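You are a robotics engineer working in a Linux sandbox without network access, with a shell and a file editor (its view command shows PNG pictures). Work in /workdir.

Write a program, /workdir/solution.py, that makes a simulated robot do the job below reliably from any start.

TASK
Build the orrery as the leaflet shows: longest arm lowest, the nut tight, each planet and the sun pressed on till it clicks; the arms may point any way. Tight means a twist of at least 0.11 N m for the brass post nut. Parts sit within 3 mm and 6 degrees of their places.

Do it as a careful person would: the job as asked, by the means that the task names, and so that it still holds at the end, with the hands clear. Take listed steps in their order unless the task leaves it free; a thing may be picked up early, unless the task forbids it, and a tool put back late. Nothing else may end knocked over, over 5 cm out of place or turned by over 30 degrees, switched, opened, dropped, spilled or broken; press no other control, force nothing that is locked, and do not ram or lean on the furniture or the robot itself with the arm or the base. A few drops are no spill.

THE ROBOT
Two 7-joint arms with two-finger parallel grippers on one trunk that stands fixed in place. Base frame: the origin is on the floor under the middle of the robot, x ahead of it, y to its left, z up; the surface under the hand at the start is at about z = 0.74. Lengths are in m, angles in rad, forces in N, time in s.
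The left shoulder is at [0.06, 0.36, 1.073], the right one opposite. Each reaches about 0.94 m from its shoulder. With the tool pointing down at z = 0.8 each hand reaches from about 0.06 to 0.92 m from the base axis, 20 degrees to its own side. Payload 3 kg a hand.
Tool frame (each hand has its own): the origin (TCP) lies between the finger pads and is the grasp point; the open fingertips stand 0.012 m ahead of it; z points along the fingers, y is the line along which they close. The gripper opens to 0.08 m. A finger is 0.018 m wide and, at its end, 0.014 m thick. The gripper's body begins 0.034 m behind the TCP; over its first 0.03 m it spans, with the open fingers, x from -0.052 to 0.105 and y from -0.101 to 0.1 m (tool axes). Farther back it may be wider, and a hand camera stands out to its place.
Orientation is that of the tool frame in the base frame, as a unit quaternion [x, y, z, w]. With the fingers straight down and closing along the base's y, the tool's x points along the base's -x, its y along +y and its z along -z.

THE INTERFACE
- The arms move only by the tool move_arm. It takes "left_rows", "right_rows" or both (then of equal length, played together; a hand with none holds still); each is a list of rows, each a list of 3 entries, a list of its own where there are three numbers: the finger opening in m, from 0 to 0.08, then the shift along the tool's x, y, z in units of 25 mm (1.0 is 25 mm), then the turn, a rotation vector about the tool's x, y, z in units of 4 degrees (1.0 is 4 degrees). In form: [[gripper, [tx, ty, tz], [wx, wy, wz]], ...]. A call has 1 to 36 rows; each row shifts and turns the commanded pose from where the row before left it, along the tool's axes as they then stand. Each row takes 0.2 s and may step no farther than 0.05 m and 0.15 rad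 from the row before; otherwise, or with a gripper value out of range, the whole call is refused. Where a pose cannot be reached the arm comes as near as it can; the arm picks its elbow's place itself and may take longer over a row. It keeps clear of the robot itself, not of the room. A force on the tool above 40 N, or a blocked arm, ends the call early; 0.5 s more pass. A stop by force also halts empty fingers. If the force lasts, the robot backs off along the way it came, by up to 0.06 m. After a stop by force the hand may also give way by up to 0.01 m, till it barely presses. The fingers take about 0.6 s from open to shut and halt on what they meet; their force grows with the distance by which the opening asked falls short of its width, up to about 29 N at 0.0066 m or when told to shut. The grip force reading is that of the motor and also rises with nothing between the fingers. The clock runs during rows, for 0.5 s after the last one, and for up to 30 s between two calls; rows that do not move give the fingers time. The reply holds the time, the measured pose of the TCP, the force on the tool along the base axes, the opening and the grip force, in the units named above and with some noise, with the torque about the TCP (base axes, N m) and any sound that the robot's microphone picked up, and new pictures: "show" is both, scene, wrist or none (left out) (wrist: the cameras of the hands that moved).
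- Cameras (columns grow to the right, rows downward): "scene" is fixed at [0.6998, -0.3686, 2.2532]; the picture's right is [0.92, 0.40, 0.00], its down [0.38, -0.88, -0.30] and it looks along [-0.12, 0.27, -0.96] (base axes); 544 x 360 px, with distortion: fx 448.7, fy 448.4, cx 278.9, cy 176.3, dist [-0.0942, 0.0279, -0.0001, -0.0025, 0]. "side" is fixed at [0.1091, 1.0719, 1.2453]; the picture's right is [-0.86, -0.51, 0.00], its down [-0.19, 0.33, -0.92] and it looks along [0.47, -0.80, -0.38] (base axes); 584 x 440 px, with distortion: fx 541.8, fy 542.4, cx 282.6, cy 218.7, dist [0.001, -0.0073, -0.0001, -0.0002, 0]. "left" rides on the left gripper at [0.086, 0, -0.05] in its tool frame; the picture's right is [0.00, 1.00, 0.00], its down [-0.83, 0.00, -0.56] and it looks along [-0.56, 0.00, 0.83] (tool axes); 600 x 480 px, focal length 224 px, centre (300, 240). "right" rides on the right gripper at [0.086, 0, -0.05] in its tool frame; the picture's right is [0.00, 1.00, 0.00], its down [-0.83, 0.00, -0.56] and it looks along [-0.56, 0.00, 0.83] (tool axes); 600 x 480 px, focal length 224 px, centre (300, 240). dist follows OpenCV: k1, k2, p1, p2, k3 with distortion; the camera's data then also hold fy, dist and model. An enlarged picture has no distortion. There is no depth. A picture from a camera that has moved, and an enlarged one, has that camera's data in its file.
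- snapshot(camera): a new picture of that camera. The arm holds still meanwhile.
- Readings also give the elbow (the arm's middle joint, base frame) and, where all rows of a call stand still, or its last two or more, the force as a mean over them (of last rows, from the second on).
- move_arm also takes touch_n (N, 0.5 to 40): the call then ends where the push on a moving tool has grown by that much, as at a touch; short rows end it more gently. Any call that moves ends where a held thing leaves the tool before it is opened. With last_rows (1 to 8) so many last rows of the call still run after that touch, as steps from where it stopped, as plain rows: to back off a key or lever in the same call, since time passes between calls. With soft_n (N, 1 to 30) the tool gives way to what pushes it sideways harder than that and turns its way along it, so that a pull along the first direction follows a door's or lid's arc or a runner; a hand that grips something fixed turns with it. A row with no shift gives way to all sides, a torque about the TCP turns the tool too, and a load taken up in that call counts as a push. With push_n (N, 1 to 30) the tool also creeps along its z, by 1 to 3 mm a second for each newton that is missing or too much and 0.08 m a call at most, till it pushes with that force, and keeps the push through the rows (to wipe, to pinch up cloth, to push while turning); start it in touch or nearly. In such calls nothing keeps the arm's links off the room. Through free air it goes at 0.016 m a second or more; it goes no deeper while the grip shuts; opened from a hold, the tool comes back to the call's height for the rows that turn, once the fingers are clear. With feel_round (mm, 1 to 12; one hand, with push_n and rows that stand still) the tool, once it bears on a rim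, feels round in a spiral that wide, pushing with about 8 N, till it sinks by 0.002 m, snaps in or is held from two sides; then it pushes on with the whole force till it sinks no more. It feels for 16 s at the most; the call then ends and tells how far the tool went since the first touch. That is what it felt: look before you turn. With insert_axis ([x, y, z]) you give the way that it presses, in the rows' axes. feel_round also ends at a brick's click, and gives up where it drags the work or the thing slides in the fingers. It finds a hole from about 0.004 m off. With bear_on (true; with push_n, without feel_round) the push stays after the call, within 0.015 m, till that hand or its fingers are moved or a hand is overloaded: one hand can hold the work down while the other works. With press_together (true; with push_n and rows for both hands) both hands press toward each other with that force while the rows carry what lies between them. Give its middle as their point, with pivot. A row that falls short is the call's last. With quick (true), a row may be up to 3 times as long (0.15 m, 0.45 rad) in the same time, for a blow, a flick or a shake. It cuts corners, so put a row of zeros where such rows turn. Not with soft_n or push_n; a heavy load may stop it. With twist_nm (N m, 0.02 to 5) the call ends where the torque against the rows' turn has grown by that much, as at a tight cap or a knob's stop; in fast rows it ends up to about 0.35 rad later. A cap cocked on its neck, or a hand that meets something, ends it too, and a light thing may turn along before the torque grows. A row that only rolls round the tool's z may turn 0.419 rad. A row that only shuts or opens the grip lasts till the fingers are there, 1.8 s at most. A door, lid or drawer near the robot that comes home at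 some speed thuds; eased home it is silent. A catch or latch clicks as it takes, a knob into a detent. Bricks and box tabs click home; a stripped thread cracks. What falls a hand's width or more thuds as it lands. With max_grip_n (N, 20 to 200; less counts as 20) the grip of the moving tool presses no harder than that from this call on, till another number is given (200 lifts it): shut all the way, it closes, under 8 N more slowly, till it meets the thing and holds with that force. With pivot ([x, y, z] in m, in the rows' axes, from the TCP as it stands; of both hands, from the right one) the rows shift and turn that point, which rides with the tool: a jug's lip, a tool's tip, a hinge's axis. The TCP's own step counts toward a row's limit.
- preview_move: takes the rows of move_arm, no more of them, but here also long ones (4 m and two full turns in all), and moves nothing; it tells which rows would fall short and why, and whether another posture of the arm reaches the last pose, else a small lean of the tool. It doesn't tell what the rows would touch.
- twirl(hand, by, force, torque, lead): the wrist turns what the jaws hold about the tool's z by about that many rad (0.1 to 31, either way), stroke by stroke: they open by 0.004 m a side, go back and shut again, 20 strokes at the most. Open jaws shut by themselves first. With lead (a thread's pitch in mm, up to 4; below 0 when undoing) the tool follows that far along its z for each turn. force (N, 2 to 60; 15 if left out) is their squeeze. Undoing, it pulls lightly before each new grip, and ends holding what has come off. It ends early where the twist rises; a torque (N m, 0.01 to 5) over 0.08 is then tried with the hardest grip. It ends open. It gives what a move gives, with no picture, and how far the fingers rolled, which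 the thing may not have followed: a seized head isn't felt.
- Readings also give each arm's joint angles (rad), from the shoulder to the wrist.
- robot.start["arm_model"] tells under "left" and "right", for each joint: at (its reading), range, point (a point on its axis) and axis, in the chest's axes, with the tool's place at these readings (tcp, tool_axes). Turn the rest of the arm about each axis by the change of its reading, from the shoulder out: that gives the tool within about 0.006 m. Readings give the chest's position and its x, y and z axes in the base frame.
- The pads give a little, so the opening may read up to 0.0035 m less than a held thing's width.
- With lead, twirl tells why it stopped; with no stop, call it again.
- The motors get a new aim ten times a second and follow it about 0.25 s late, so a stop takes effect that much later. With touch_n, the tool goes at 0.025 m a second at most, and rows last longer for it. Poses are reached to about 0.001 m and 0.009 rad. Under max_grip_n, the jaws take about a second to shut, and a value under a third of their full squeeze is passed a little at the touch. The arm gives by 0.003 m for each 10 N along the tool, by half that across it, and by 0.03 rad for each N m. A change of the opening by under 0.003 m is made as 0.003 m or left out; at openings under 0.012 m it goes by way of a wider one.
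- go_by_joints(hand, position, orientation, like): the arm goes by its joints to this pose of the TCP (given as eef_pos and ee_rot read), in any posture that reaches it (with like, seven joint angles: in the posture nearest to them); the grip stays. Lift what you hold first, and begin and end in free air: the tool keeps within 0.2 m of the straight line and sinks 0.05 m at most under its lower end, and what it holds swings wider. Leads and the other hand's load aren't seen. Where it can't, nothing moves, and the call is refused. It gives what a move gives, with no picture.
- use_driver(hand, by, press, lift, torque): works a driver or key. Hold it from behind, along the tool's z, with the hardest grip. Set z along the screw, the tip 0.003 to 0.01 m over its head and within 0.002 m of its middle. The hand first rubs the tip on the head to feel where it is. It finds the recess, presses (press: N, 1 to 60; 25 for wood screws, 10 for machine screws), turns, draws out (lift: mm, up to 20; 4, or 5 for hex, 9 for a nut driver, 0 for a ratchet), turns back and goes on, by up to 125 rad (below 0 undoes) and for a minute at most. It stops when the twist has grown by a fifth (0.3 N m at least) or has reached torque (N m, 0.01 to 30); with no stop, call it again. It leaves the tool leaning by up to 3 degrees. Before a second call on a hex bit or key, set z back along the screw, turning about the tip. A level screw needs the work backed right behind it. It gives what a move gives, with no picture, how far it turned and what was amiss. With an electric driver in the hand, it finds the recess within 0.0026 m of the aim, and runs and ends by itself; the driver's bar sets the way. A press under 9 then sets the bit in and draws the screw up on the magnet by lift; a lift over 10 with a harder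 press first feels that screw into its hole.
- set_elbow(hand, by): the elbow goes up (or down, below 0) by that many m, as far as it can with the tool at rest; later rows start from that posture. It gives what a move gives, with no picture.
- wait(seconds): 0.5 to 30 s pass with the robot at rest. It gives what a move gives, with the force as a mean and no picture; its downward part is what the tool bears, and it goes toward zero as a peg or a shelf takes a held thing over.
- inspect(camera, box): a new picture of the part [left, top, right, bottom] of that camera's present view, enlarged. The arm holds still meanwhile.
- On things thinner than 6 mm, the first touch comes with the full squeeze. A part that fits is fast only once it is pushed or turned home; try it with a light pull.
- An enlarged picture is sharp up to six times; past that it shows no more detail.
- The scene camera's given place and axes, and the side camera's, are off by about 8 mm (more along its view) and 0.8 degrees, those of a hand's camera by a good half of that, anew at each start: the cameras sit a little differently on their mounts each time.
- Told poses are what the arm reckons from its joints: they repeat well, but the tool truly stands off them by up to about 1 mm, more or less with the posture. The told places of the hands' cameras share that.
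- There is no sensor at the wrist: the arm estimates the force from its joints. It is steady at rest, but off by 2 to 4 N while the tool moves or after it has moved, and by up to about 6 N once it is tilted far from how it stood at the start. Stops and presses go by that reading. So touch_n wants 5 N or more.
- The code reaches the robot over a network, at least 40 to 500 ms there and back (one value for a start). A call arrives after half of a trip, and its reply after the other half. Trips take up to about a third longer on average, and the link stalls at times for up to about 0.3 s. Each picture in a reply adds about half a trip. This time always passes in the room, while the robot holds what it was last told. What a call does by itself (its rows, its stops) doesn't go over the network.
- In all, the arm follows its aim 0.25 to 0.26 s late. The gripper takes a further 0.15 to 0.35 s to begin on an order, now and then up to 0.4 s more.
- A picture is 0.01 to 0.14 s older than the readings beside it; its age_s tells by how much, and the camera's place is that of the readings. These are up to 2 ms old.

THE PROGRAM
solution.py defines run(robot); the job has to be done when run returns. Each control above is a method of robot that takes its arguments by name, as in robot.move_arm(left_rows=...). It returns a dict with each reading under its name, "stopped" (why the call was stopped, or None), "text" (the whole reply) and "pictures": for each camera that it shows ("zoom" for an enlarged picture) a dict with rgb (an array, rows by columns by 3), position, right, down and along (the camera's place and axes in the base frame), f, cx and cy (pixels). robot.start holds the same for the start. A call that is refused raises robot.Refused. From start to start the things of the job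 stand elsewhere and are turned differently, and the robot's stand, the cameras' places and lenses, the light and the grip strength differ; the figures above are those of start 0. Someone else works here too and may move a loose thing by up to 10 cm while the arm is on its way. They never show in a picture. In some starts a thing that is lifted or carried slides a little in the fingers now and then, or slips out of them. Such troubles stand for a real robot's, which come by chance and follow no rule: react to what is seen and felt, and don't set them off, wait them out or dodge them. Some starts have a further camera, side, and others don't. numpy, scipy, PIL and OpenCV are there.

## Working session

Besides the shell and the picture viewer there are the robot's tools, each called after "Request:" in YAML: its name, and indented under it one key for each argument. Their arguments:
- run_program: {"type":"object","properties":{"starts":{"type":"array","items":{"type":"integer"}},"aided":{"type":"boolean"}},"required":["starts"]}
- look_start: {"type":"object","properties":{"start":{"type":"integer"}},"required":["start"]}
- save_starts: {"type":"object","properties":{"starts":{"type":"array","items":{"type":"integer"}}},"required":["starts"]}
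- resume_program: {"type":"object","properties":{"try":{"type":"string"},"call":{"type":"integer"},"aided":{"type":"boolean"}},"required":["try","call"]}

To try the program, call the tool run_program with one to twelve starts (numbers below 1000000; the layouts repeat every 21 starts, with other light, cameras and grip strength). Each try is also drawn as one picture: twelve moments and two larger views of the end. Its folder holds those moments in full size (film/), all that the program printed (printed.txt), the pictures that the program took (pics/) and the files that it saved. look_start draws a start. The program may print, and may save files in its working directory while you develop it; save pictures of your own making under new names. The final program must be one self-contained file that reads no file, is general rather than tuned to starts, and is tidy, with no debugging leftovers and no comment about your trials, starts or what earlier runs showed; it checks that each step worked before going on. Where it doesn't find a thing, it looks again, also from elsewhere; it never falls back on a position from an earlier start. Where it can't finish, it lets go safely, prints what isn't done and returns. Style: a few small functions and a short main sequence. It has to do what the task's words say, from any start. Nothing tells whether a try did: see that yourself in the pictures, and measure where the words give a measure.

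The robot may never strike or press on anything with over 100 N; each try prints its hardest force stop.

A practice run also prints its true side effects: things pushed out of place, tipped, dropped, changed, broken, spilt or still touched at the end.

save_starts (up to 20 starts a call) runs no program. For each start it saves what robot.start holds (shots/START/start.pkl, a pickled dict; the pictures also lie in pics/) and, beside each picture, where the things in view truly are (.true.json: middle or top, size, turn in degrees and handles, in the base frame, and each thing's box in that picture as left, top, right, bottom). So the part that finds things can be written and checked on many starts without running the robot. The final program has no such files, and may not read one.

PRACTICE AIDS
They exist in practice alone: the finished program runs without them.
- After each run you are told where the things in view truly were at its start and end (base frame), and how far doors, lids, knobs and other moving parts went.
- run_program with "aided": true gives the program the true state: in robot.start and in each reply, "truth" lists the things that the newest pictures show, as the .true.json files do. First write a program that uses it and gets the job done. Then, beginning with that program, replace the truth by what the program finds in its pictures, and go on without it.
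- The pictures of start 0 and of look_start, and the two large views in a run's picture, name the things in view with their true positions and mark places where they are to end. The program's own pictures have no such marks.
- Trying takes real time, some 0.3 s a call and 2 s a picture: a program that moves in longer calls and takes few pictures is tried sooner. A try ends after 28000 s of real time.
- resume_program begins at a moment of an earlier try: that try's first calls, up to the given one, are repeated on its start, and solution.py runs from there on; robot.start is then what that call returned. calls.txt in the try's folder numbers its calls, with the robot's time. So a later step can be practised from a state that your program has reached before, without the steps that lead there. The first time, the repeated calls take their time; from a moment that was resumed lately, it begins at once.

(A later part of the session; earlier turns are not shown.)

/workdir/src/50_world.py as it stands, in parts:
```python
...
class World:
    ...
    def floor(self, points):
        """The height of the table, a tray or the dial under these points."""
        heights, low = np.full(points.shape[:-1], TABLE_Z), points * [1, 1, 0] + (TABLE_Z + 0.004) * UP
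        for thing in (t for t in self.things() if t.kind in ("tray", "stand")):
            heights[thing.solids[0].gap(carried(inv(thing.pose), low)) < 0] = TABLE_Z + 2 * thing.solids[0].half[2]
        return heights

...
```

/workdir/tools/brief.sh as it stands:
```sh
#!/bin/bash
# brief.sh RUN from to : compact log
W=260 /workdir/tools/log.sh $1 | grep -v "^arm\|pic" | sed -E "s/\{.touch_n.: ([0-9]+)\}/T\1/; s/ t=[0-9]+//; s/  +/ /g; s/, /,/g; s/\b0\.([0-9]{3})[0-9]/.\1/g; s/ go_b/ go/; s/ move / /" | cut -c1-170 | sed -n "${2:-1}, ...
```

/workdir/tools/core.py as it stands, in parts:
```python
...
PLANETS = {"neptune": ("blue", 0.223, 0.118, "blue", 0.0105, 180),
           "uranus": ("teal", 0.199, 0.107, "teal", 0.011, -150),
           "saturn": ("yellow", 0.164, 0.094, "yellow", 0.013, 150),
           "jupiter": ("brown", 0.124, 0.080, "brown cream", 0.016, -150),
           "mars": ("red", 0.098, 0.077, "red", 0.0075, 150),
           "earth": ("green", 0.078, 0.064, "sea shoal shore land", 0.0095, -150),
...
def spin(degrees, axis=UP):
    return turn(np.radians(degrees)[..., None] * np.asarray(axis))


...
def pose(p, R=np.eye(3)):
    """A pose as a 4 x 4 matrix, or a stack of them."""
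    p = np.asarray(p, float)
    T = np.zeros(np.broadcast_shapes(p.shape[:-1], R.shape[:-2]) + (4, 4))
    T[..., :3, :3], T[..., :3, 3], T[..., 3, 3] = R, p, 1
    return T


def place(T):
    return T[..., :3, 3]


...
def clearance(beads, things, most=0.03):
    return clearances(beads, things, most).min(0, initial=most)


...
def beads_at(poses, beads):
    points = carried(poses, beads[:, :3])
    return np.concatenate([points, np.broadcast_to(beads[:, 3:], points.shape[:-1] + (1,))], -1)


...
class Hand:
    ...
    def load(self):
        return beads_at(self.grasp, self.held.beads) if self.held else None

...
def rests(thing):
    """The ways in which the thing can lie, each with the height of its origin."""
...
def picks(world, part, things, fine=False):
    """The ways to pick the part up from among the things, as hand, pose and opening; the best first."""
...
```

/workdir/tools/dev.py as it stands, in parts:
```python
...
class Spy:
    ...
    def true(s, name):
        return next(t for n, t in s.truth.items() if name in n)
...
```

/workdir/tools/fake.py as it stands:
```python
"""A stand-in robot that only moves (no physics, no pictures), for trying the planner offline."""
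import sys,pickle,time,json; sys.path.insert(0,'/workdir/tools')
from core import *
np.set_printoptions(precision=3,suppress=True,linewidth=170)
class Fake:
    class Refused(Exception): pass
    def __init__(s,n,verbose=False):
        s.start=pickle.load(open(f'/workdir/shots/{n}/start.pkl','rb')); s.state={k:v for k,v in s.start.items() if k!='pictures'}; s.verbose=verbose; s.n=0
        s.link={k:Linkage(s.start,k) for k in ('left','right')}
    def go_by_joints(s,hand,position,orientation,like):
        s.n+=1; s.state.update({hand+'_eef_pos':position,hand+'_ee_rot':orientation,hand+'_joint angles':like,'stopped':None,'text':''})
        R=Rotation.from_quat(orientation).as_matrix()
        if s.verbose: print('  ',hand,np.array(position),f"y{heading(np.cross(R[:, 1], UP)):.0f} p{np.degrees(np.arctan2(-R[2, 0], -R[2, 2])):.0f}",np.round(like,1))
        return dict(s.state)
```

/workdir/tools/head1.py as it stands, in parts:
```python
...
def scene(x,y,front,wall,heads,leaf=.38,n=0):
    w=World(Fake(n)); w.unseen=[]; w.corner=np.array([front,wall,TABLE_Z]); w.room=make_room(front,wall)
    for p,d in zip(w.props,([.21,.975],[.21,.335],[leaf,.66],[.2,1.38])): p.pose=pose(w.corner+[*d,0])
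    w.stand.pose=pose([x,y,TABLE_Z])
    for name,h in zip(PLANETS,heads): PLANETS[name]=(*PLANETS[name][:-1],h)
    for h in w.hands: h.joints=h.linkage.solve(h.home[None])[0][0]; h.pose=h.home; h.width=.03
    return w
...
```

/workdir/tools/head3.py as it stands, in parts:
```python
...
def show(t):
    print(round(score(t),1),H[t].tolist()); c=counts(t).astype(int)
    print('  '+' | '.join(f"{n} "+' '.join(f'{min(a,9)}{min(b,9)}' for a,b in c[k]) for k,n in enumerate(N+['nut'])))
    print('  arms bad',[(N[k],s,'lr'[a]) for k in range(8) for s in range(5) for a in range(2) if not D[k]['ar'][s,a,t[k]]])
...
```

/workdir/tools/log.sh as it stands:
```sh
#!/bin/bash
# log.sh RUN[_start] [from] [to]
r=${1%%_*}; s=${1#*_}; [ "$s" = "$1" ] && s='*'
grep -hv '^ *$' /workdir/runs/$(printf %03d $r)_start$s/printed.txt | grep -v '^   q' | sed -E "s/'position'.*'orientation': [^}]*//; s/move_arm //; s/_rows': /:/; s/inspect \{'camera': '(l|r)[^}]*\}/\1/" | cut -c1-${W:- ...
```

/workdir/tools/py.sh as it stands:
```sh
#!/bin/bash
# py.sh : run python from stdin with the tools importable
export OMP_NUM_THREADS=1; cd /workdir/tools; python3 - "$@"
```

View /workdir/view/a.png

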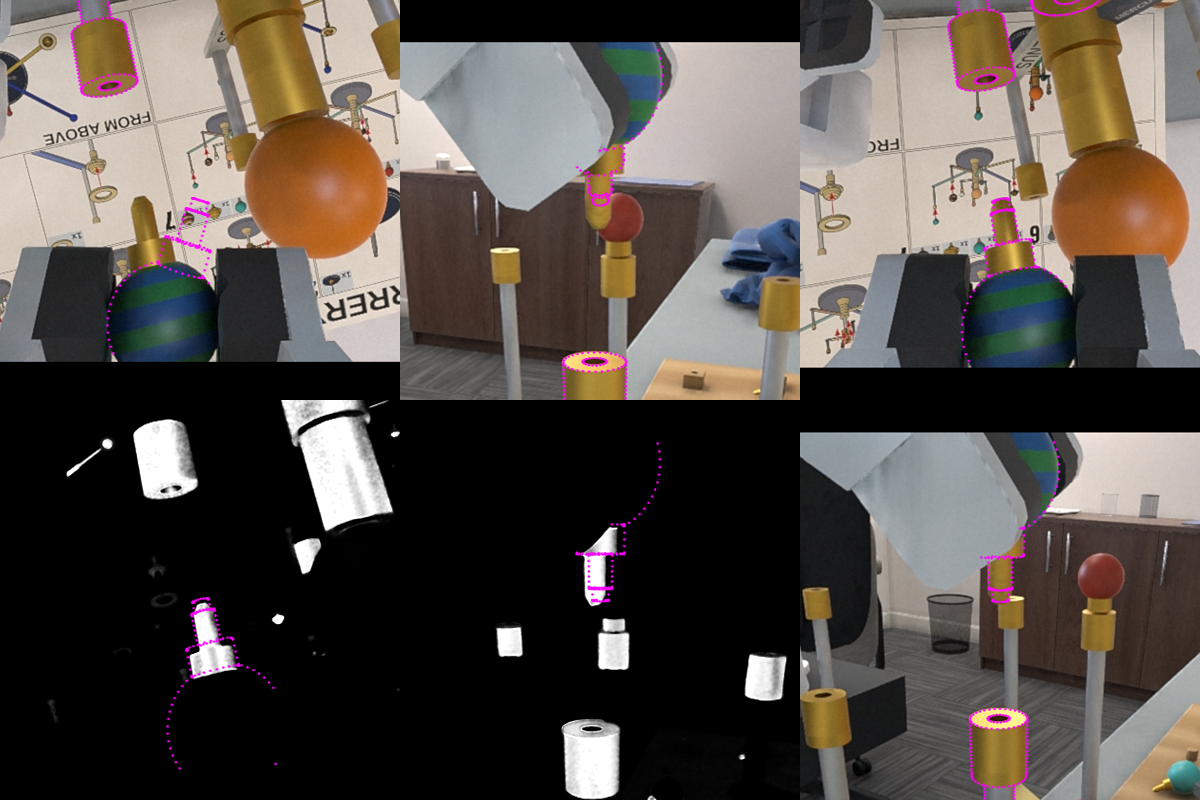

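```bash
cd /workdir && tools/brief.sh 54_2 | awk '/STEP nut/{f=1} f{print; n++} n>42{exit}' | grep -v "^watch\|^miss" | cut -c1-64 | tr '\n' ';'; echo; cat runs/054_start*/printed.txt | grep "^arm" | awk '{k=$2; n[k]++; s[k]+=$4; if(!(k in m)||$4<m[k])m[k]=$4} END{for(k in n) print k,n[k],s[k]/n[k],m[k]}'
```

```text
STEP nut at call 384;#385 L go [0.605,.473,0.899] y-60 p30 F [-1,3,0] w .021 ;#387 L go [.629,.405,.912] y60 p10 F [-2,3,-1] w .021 ;close nut 0.87;#389 L [.630,.404,.912] y60 p10 F [-2,3,-1] w .037 ;#390 L go [.637,.418,.824] y-40 p22 F [0,2,2] w .037 ;#391 L T9 [.637,.418,.764] y-40 p22 F [-1,3,1] w .037 ;#392 L [.637,.418,.764] y-40 p22 F [-1,3,1] w 0.021 ;#393 L T12 [.637,.418,.824] y-40 p22 F [0,4,0] w 0.021 ;#394 L go [.637,.418,1.0544] y-40 p22 F [0,3,-1] w 0.021 ;#395 L go [.561,.155,.924] y-68 p-68 F [-1,4,-2] w 0.021 ;Trying again: the right camera finds no clear view of [0.561 0.1;#396 L go [.561,.155,.964] y-67 p-67 F [0,2,-4] w 0.021 ;#397 L go [.633,.489,.969] y-68 p-68 F [-2,3,-3] w 0.021 ;#398 R go [.511,.131,1.065] y30 p10 F [0,-2,-1] w .021 ;dial 0.82 [.560 .159 .759];#400 R go [.339,-.380,1.1205] y0 p0 F [1,-2,-1] w .021 ;#401 L go [.562,.156,.964] y-67 p-67 F [-1,2,-1] w 0.021 ;#402 L go [.562,.156,.924] y-67 p-67 F [0,2,-2] w 0.021 ;Trying again: the right camera finds no clear view of [0.561 0.1;#403 L go [.562,.157,.963] y-67 p-68 F [-1,1,-3] w 0.021 ;#404 L go [.633,.489,.970] y-67 p-67 F [0,2,-3] w 0.021 ;#405 R go [.568,.152,1.145] y-45 p-10 F [1,-1,-1] w .021 ;dial 0.88 [.561 .160 .759];#407 R go [.339,-.380,1.1204] y-0 p-0 F [2,-1,-2] w .021 ;#408 L go [0.563,.157,.963] y-68 p-68 F [-1,2,-2] w 0.021 ;#409 L go [.562,.156,0.925] y-68 p-68 F [-1,1,-2] w 0.021 ;Trying again: the right camera finds no clear view of [0.561 0.1;#410 L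 go [.561,.156,.964] y-68 p-68 F [0,2,-2] w 0.021 ;#411 L go [.633,.491,.970] y-67 p-68 F [-1,2,-2] w 0.021 ;#412 R go [.517,0.134,1.0895] y30 p24 F [0,-1,-3] w .021 ;dial 0.81 [.560 .159 .760];#414 R go [.340,-.379,1.1196] y-0 p-0 F [2,-2,0] w .021 ;#415 L go [.610,-.123,.926] y-165 p-62 F [0,4,0] w 0.021 ;#416 L go [.610,-.123,.836] y-165 p-62 F [-1,3,1] w 0.021 ;#417 L T9 [0.61,-.123,0.776] y-165 p-62 F [0,3,-1] w 0.021 ;#418 L [0.61,-.123,0.776] y-165 p-62 F [0,3,0] w 0.032 ;#419 L [.571,-.134,.798] y-165 p-62 F [1,3,0] w 0.032 ;#420 L go [.576,.238,1.068] y-77 p-31 F [0,2,0] w 0.032 ;#421 L go [.340,.380,1.1204] y-0 p0 F [0,1,-1] w 0.032 ;#422 R go [.552,-.139,.910] y15 p30 F [0,-3,-2] w .021 ;#424 R go [.623,-.132,.925] y135 p10 F [2,-3,-2] w .021 ;close nut 0.51;
mercury 24 0.762083 0.64
venus 25 0.7044 0.6
mars 32 0.8025 0.63
uranus 40 0.839 0.69
saturn 36 0.895556 0.75
neptune 43 0.913488 0.82
earth 31 0.737742 0.37
jupiter 33 0.811212 0.61
```

```bash
cd /workdir && for s in 0 2 3 4; do d=runs/054_start$s; ls -l --time-style=+%H:%M:%S $d/solution.py $d/printed.txt $d/film.png | awk '{printf "%s ", $6}'; ls $d/pics/*.png | wc -l; done; ls -l --time-style=+%H:%M:%S runs/054_start3/pics/*zoom.png | awk 'NR%50==1{print $6,$7}'; grep -o "cpu[0-9]*" runs/054_start3/printed.txt | sed 's/cpu//' | awk '{s+=$1;n++} END{print n,s}'; df -h /workdir | tail -1; du -sh runs; nproc; free -m
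```

```text
00:00:00 05:42:53 05:41:46 26
00:00:00 06:20:19 05:41:46 307
00:00:00 06:51:20 05:41:46 363
00:00:00 06:00:09 05:41:47 237
00:00:00 runs/054_start3/pics/004_zoom.png
00:00:00 runs/054_start3/pics/104_zoom.png
00:00:00 runs/054_start3/pics/175_zoom.png
00:00:00 runs/054_start3/pics/310_zoom.png
00:00:00 runs/054_start3/pics/442_zoom.png
00:00:00 runs/054_start3/pics/605_zoom.png
00:00:00 runs/054_start3/pics/789_zoom.png
00:00:00 runs/054_start3/pics/975_zoom.png
37 202
/dev/vda        252G  3.3G   78G   5% /
1.8G	runs
2
               total        used        free      shared  buff/cache   available
Mem:            3984         307        3627          13         279        3677
Swap:              0           0           0
```

```bash
cd /workdir && for d in runs/037_start*; do ls -ld --time-style=+%H:%M:%S $d/film.png $d/printed.txt $d/calls.txt | awk '{printf "%s ", $6}'; echo $d; done; for r in 041 046 049 052; do d=$(ls -d runs/${r}_*); ls -l --time-style=+%H:%M:%S $d/film.png $d/printed.txt | awk '{printf "%s ", $6}'; tail -1 $d/calls.txt; done
```

```text
00:00:00 00:00:00 23:53:17 runs/037_start0
00:00:00 00:00:00 23:53:24 runs/037_start1
00:00:00 00:00:00 23:53:13 runs/037_start12
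00:00:00 00:00:00 23:53:13 runs/037_start13
00:00:00 00:00:00 23:52:54 runs/037_start2
00:00:00 00:00:00 23:53:05 runs/037_start3
00:00:00 00:00:00 23:52:54 runs/037_start4
00:00:00 00:00:00 23:53:01 runs/037_start5
00:00:00 00:00:00 23:52:55 runs/037_start6
00:00:00 00:00:00 23:52:54 runs/037_start7
00:00:00 00:00:00 23:53:10 runs/037_start8
00:00:00 00:00:00 23:53:02 runs/037_start9
00:00:00 02:32:07 354 788.1 s inspect
00:00:00 03:31:20 516 1293.8 s inspect
00:00:00 04:38:46 935 2079.3 s move_arm
00:00:00 05:38:52 1023 2231.0 s go_by_joints
```

```bash
cd /workdir
cat tools/head1.py tools/head2.py tools/head3.py
```

```text
from fake import *
import core
def scene(x,y,front,wall,heads,leaf=.38,n=0):
    w=World(Fake(n)); w.unseen=[]; w.corner=np.array([front,wall,TABLE_Z]); w.room=make_room(front,wall)
    for p,d in zip(w.props,([.21,.975],[.21,.335],[leaf,.66],[.2,1.38])): p.pose=pose(w.corner+[*d,0])
    w.stand.pose=pose([x,y,TABLE_Z])
    for name,h in zip(PLANETS,heads): PLANETS[name]=(*PLANETS[name][:-1],h)
    for h in w.hands: h.joints=h.linkage.solve(h.home[None])[0][0]; h.pose=h.home; h.width=.03
    return w
def nominal(part,pitch,yaw=90):
    return inv(pose(handle(part)[0]+.004*UP,tool(yaw,pitch)))
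def yp(T): R=axes(T); return f"{heading(np.cross(R[:, 1], UP)):.0f}/{np.degrees(np.arctan2(-R[2, 0], -R[2, 2])):.0f}"
def trial(w,verbose=False,only=None):
    bad=[]
    for name in ORDER:
        p=w.parts[name]; out=[]
        if not only or p.kind in only:
          for h in w.hands:
            pitches={'arm':[0],'nut':[57],'sun':[12],'planet':[36],'ring':[0]}[p.kind]
            for pitch in pitches:
                plan=plan_fit(w,h,p,nominal(p,pitch)) or (p.kind=='arm' and plan_fit(w,h,p,nominal(p,pitch,-90)))
                out.append('none' if not plan else yp(plan[0])+(' h '+yp(plan[1]) if plan[1] is not None else ''))
                if not plan: bad.append(h.side[0]+':'+name)
          if verbose: print(name,out)
        p.pose=w.seat(p); p.fitted=True
    return bad
if __name__=='__main__':
    t=time.time(); print(trial(scene(.48,.08,.3,-.535,[p[-1] for p in PLANETS.values()]),True),time.time()-t)
"""Precomputes which holds and insertions are possible, for the search of the arms' directions."""
from head1 import *
SC=[(.46,.08,.3,-.535,.38),(.52,.16,.3,-.535,.36),(.61,.0,.44,-.63,.38),(.72,.04,.5,-.635,.36),(.63,.15,.4,-.535,.37)]
N=list(PLANETS); H=YAWS
w=scene(.5,.08,.3,-.535,[0]*8); S0=w.stand.pose
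for n in ORDER: p=w.parts[n]; p.pose=w.seat(p)
def rel(T): return inv(S0)@T
def fat(mm): g=gripper(mm); return Thing('g','g',g.solids+[ball([0,0,-.19],.06),ball([0,0,-.25],.07)],np.eye(4))
def local_poses(k):
    arm,p=w.parts[N[k]+' arm'],w.parts[N[k]]
    y,pi,d=grid(YAWS,[-100,-90,-82,35,45],[.024,.032]); hold=rel(pose(carried(arm.pose,socket_top(arm)-d[:,None]*UP),tool(y,pi)))
    R,hgt=rests(p)[0]; q=p.at(pose([.5,.5+1,TABLE_Z+hgt],R)); P,c=grips(w,q,handle(p)[1]+.016); G=inv(q.pose)@P
    u=(axis(q.pose)@axes(P)); pit=np.degrees(np.arctan2(-u[:,0],-u[:,2])); want=[24,12] if N[k]=='saturn' else angle(R[:,2],UP)-np.array([33,12])
    G=[G[(abs(pit-x)+100*abs(u[:,1])).argmin()] for x in want]
    goal=np.array([rel(p.pose)@pose(np.zeros(3),spin(y))@g for y in YAWS for g in G])
    return hold,goal
def hits(poses,mm,beads,ways,margin):
    """poses x headings: does the gripper meet these beads turned by each heading?"""
    g=fat(mm); B=beads_at(pose(np.zeros(3),spin(H)),beads); out=np.zeros((len(poses),len(H)),bool)
    for i,T in enumerate(poses):
        for way in ways(T): out[i]|=clearance(B,[g.at(shifted(T,way))],margin+.001)<margin
    return out
def arm_beads(j,planet):
    a,p=w.parts[N[j]+' arm'],w.parts[N[j]]; b=beads_at(rel(a.pose),a.beads); b=b[np.hypot(b[:,0],b[:,1])>.015][::2]
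    return np.vstack([b,beads_at(rel(p.pose),p.beads[:1])]) if planet else b
back=lambda T:[0*UP,-.022*axis(T),-.045*axis(T)]; upw=lambda T:[0*UP,.03*UP,-.04*axis(T)]
def part1(k):
    hold,goal=local_poses(k); arm,p=w.parts[N[k]+' arm'],w.parts[N[k]]; mm=round(1000*(handle(p)[1]+RELEASE))
    core_=[w.stand.at(np.eye(4)),Thing('hubs','x',[drum(.04,.128,.013)],np.eye(4))]+[w.parts[n].at(rel(w.parts[n].pose)) for n in ('nut','sun',N[k]+' arm')]
    ok=lambda P,mm,ways,m: np.array([min(clearance(beads_at(shifted(T,v)[None],gripper(mm).beads),core_)[0] for v in ways(T))>m for T in P])
    hold=hold[ok(hold,15,back,.002)]; goal=goal[ok(goal,mm,upw,.002)]
    mouth=carried(rel(arm.pose),socket_top(arm)+.004*UP); pair=np.zeros((len(hold),len(goal)),bool); pl=p.at(shifted(rel(p.pose),.011*UP))
    for i,T in enumerate(hold):
        g=fat(15).at(T); gaps=np.minimum(*[clearance(beads_at(shifted(goal,v*UP),fat(mm).beads),[g]) for v in (0,.035)]); eye=carried(T,CAMERA_AT)
        for j in np.flatnonzero(gaps>.005):
            e2=carried(goal[j],CAMERA_AT)+.011*UP; pair[i,j]=abs(90-angle(eye-mouth,e2-mouth))<50 and in_sight(np.array([eye,e2]),mouth,core_+[g,gripper(mm-9).at(shifted(goal[j],.011*UP)),pl],.004).all()
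    hold,goal,pair=hold[pair.any(1)],goal[pair.any(0)],pair[pair.any(1)][:,pair.any(0)]
    before=ORDER[:ORDER.index(N[k])]
    hh=np.array([hits(hold,15,arm_beads(j,N[j] in before),back,.006) if j!=k else np.zeros((len(hold),24),bool) for j in range(8)])
    gh=np.array([hits(goal,mm,arm_beads(j,N[j] in before),upw,.006) if j!=k else np.zeros((len(goal),24),bool) for j in range(8)])
    hr=np.zeros((len(SC),2,24,len(hold)),bool); gr=np.zeros((len(SC),2,24,len(goal)),bool); ar=np.zeros((len(SC),2,24),bool)
    ap=rel(pose(carried(arm.pose,socket_top(arm)-.003*UP),tool(np.array([90,-90,90,-90,90,-90]),np.array([0,0,24,24,-24,-24]))))
    for s,sc in enumerate(SC):
        v=scene(*sc[:4],[0]*8,sc[4])
        for hd in range(24):
            F=v.stand.pose@pose(np.zeros(3),spin(H[hd])); th=[v.room,*v.props]
            if clearance(beads_at((F@rel(arm.pose))[None],arm.beads),[v.props[2]])[0]<.012: continue
            for a,hand in enumerate(v.hands):
                t=th+hand.other.parked[:0]; P=F@hold
                hr[s,a,hd]=np.minimum(hand.check(P,.015,t)[1],hand.check(shifted(P,-.045*axis(P)),.015,t)[1])>.004
                gr[s,a,hd]=np.minimum(*[hand.check(shifted(F@goal,u*UP),mm/1000,t)[1] for u in (0,.035)])>.004
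                ar[s,a,hd]=(np.minimum(*[hand.check(shifted(F@ap,u*UP),.02,t)[1] for u in (0,.125-.011*k)])>.004).any()
    print(N[k],sorted({yp(T) for T in hold},key=lambda s:(s.split('/')[1],int(s.split('/')[0]))) if k==7 else '',[yp(T) for T in goal] if k==7 else '')
    return dict(hold=hold,goal=goal,pair=pair,hh=hh,gh=gh,hr=hr,gr=gr,ar=ar)
def nut():
    y,pi=grid(YAWS,[57,66,-66]); goal=pose((.137+.021+.003)*UP,tool(y,pi))
    gh=np.array([hits(goal,31,arm_beads(j,False),upw,.006) for j in range(8)]); gr=np.zeros((len(SC),2,len(goal)),bool)
    for s,sc in enumerate(SC):
        v=scene(*sc[:4],[0]*8,sc[4])
        for a,hand in enumerate(v.hands): gr[s,a]=np.minimum(*[hand.check(shifted(v.stand.pose@goal,u*UP),.031,[v.room,*v.props,v.stand])[1] for u in (0,.03)])>.004
    return dict(goal=goal,gh=gh,gr=gr,pi=pi)
if __name__=='__main__':
    for k in sys.argv[1:]:
        t=time.time(); d=nut() if k=='nut' else part1(int(k)); pickle.dump(d,open(f'/tmp/head_{k}.pkl','wb')); print(k,{a:b.shape for a,b in d.items() if a in('pair','goal')},f'{time.time()-t:.0f}s',flush=True)
import pickle,numpy as np,sys
D=[pickle.load(open(f'/tmp/head_{k}.pkl','rb')) for k in range(8)]; NUT=pickle.load(open('/tmp/head_nut.pkl','rb')); H=np.arange(-180,180,15)
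N='nep ura sat jup mar ear ven mer'.split(); L=[.223,.199,.164,.124,.098,.078,.058,.04]
def counts(t):
    out=np.zeros((9,5,2))
    for k,d in enumerate(D):
        dh=(np.array(t)-t[k]+12)%24; hok=~d['hh'][np.arange(8),:,dh].any(0); gok=~d['gh'][np.arange(8),:,dh].any(0)
        hr=d['hr'][:,::-1,t[k]]&hok; gr=d['gr'][:,:,t[k]]&gok; out[k]=((hr@d['pair'].astype(float))*gr).sum(-1)
    out[8]=(NUT['gr']&~NUT['gh'][np.arange(8),:,t].any(0)).sum(-1)
    return out
def score(t):
    c=counts(t); f=1-.55**np.sqrt(c); s=(f.max(2)*3+f.min(2)).sum()-8*(c.max(2)==0).sum()-1.0*(c==0).sum()
    for k,d in enumerate(D):
        a=d['ar'][:,:,t[k]]; s-=(~a).sum()*1.0+8*(~a.any(1)).sum()
        if k<2: s-=6*(~a[:,k]).sum()
    s-=50*((t[0]-t[1])%24 in (0,1,23))
    return s
def show(t):
    print(round(score(t),1),H[t].tolist()); c=counts(t).astype(int)
    print('  '+' | '.join(f"{n} "+' '.join(f'{min(a,9)}{min(b,9)}' for a,b in c[k]) for k,n in enumerate(N+['nut'])))
    print('  arms bad',[(N[k],s,'lr'[a]) for k in range(8) for s in range(5) for a in range(2) if not D[k]['ar'][s,a,t[k]]])
if __name__=='__main__':
    r=np.random.default_rng(int(sys.argv[1])); found={}
    for rep in range(12):
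        t=r.integers(0,24,8); s=score(t)
        for T in np.geomspace(25,.5,6000):
            u=t.copy(); m=r.random(); k=r.integers(8)
            if m<.4: u[k]=r.integers(24)
            elif m<.6: u[k]=(u[r.integers(8)]+12*r.integers(2))%24
            elif m<.9: u[k]=(u[k]+r.choice([-1,1]))%24
            else: u=(u+r.choice([-1,1]))%24
            v=score(u)
            if v>s+T*np.log(r.random()): t,s=u,v
        found[tuple(t)]=s
    for t in sorted(found,key=found.get)[-3:]: show(np.array(t))
```

```bash
cd /workdir/tools && ls /tmp/head_*.pkl | wc -l && cat > head4.py <<'E'
from head3 import *
import head3
base=head3.score
def score(t):
    d=0.18+np.array(L)*np.cos(np.radians(H[t])); return base(t)-W*np.exp(-np.maximum(d,0)/0.06).sum()
W=float(sys.argv[2])
r=np.random.default_rng(int(sys.argv[1])); found={}
for rep in range(8):
    t=r.integers(0,24,8); s=score(t)
    for T in np.geomspace(25,.5,6000):
        u=t.copy(); m=r.random(); k=r.integers(8)
        if m<.4: u[k]=r.integers(24)
        elif m<.6: u[k]=(u[r.integers(8)]+12*r.integers(2))%24
        elif m<.9: u[k]=(u[k]+r.choice([-1,1]))%24
        else: u=(u+r.choice([-1,1]))%24
        v=score(u)
        if v>s+T*np.log(r.random()): t,s=u,v
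    found[tuple(t)]=s
for t in sorted(found,key=found.get)[-3:]: show(np.array(t))
if W>30: show((np.array([180,-150,150,-150,150,-150,0,150])+180)//15%24)
E
(time python3 head4.py 1 20) 2>&1 | cut -c1-260 > /tmp/a.txt & python3 head4.py 2 50 | cut -c1-260; wait; cat /tmp/a.txt
```

```text
9
92.4 [105, -90, -105, -135, 45, 0, -150, 75]
  nep 99 99 99 99 09 | ura 99 99 99 90 99 | sat 09 09 09 09 09 | jup 99 99 99 99 99 | mar 09 09 09 06 09 | ear 99 03 90 90 90 | ven 90 90 90 00 90 | mer 40 40 40 10 20 | nut 34 14 04 06 14
  arms bad [('nep', 4, 'r'), ('mar', 3, 'r'), ('mar', 4, 'r'), ('ear', 3, 'r')]
97.1 [105, -75, -90, 135, -105, -150, 0, 135]
  nep 99 99 99 99 09 | ura 99 99 90 90 92 | sat 09 09 99 99 09 | jup 99 99 99 90 90 | mar 09 09 09 04 09 | ear 99 99 09 01 99 | ven 99 09 99 00 09 | mer 01 01 01 01 01 | nut 77 56 05 04 14
  arms bad [('nep', 4, 'r'), ('ura', 3, 'l')]
95.1 [105, -90, -105, -120, 30, 60, 15, 90]
  nep 99 99 99 99 09 | ura 99 99 99 90 99 | sat 09 09 09 09 09 | jup 99 98 88 14 94 | mar 79 09 09 08 08 | ear 09 09 09 09 09 | ven 98 90 90 00 90 | mer 50 50 20 20 50 | nut 98 89 29 19 59
  arms bad [('nep', 4, 'r'), ('mar', 3, 'r'), ('mar', 4, 'r'), ('ear', 3, 'r'), ('ear', 4, 'r'), ('ven', 3, 'r')]
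131.2 [-180, -150, 150, -150, 150, -150, 0, 150]
  nep 99 99 99 99 99 | ura 99 99 99 99 99 | sat 99 99 99 99 99 | jup 99 99 90 90 90 | mar 09 09 09 09 09 | ear 99 99 90 90 90 | ven 99 99 99 96 99 | mer 03 04 04 04 04 | nut 99 77 06 04 25
  arms bad []
118.6 [-105, 135, -120, 165, 15, -180, 0, 150]
  nep 99 99 99 99 99 | ura 99 99 99 99 99 | sat 99 99 99 99 99 | jup 99 99 09 09 09 | mar 99 09 99 08 09 | ear 09 09 09 09 09 | ven 99 50 90 60 90 | mer 03 04 04 04 04 | nut 66 46 05 04 14
  arms bad [('mar', 3, 'r'), ('mar', 4, 'r')]
119.4 [120, -105, -120, 150, -180, 15, -15, 135]
  nep 99 99 99 99 99 | ura 99 99 99 99 99 | sat 99 99 99 59 99 | jup 99 99 99 92 90 | mar 99 99 09 06 06 | ear 09 09 09 09 09 | ven 99 80 90 60 90 | mer 01 01 01 01 01 | nut 55 47 06 05 15
  arms bad [('ear', 3, 'r'), ('ear', 4, 'r')]
117.1 [120, -75, -90, -105, 165, -165, 0, 150]
  nep 99 99 99 99 99 | ura 99 99 90 90 92 | sat 09 09 99 99 09 | jup 09 09 09 06 08 | mar 99 99 99 92 92 | ear 99 99 09 06 09 | ven 99 09 99 06 09 | mer 03 04 04 04 04 | nut 99 77 06 04 25
  arms bad [('ura', 3, 'l')]

real	0m11.418s
user	0m11.283s
sys	0m0.016s
```

```bash
cd /workdir && python3 - <<'E'
import json,glob
f=sorted(glob.glob('shots/3/pics/*scene*.true.json'))[0]; d=json.load(open(f)); d=d if isinstance(d,list) else list(d.values())[0]
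for t in d:
    if 'uranus' in t['name']: print(t)
E
tools/py.sh <<'E'
from head1 import *
import glob
tables={'old':[180,-150,150,-150,150,-150,0,150],'A':[120,-105,-120,150,180,15,-15,135],'B':[-105,135,-120,165,15,180,0,150],'C':[105,-75,-90,135,-105,-150,0,135]}
res={k:[] for k in tables}
for n in list(range(11))+[12,13]:
    T={}
    for f in glob.glob(f'/workdir/shots/{n}/pics/*.true.json'):
        d=json.load(open(f)); d=d if isinstance(d,list) else list(d.values())[0]
        for t in d: T[t['name']]=t
    st=np.array(T['orrery stand']['centre']); 
    for key,tab in tables.items():
        w=scene(st[0],st[1],st[0]-.18,-.7,tab); cnt=[]
        for name in PLANETS:
            t=[t for k,t in T.items() if k.endswith(name+' ball')]
            if not t: continue
            p=w.parts[name]; R,h=rests(p)[0]; c=np.array(t[0]['centre']); p.pose=pose([c[0],c[1],0],spin(17.*n+len(name)*50)@R); p.pose[2,3]=w.floor(place(p.pose)[None])[0]+h
            ghosts=w.ghosts(p); gap=clearance(beads_at(p.pose[None],p.beads),ghosts,.12)[0]
            if gap<.008 or gap<.12 and not picks(w,p,[w.room]+ghosts): cnt.append(name[:3])
            p.pose=None
        res[key].append(len(cnt))
for k,v in res.items(): print(k,v,sum(v))
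E
```

```text
Traceback (most recent call last):
  File "<stdin>", line 3, in <module>
TypeError: 'float' object is not iterable
Traceback (most recent call last):
  File "<stdin>", line 9, in <module>
TypeError: 'float' object is not iterable
```

```bash
cd /workdir && python3 - <<'E'
import json,glob
f=sorted(glob.glob('shots/3/pics/*scene*.true.json'))[0]; d=json.load(open(f)); print({k:type(v).__name__ for k,v in d.items()})
for v in d.values():
    if isinstance(v,list):
        for t in v:
            if isinstance(t,dict) and 'uranus' in t['name']: print(t)
E
cat > tools/shut.py <<'E'
from head1 import *
import glob
def truth(n):
    T={}
    for f in glob.glob(f'/workdir/shots/{n}/pics/*.true.json'):
        for v in json.load(open(f)).values():
            if isinstance(v,list):
                for t in v:
                    if isinstance(t,dict): T[t['name']]=t
    return T
def shut(tab):
  res=[]
  for n in list(range(11))+[12,13]:
    T=truth(n); st=np.array(T['orrery stand']['centre']); w=scene(st[0],st[1],st[0]-.18,-.7,tab); cnt=[]
    for name in PLANETS:
        t=[t for k,t in T.items() if k.endswith(name+' ball')]
        if not t: continue
        p=w.parts[name]; R,h=rests(p)[0]; c=np.array(t[0]['centre']); p.pose=pose([c[0],c[1],0],spin(17.*n+len(name)*50)@R); p.pose[2,3]=w.floor(place(p.pose)[None])[0]+h
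        ghosts=w.ghosts(p); gap=clearance(beads_at(p.pose[None],p.beads),ghosts,.12)[0]
        if gap<.008 or gap<.12 and not picks(w,p,[w.room]+ghosts): cnt.append(name[:3])
        p.pose=None
    res.append(len(cnt))
  return res
if __name__=='__main__':
  for tab in ([180,-150,150,-150,150,-150,0,150],[120,-105,-120,150,180,15,-15,135],[-105,135,-120,165,15,180,0,150],[105,-75,-90,135,-105,-150,0,135]):
    r=shut(tab); print(tab,r,sum(r))
E
cd tools && python3 shut.py
```

```text
{'time_s': 'float', 'things': 'list'}
{'name': 'teal uranus arm', 'centre': [0.518, -0.152, 0.802], 'size': [0.217, 0.025, 0.107], 'yaw': 0.0, 'tilt': 0, 'foot_top_z': [0.749, 0.856], 'box': [305, 141, 328, 209]}
{'name': 'teal uranus ball', 'centre': [0.417, 0.184, 0.749], 'size': [0.022, 0.022, 0.033], 'yaw': -148.0, 'tilt': 63, 'foot_top_z': [0.731, 0.766], 'box': [209, 177, 216, 186]}
[180, -150, 150, -150, 150, -150, 0, 150] [0, 0, 0, 0, 0, 0, 0, 1, 0, 0, 1, 0, 0] 2
[120, -105, -120, 150, 180, 15, -15, 135] [0, 3, 1, 0, 0, 0, 0, 1, 0, 0, 1, 0, 1] 7
[-105, 135, -120, 165, 15, 180, 0, 150] [0, 2, 1, 1, 1, 0, 0, 2, 0, 0, 0, 0, 0] 7
[105, -75, -90, 135, -105, -150, 0, 135] [1, 2, 1, 0, 1, 0, 0, 0, 0, 1, 0, 0, 0] 6
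```

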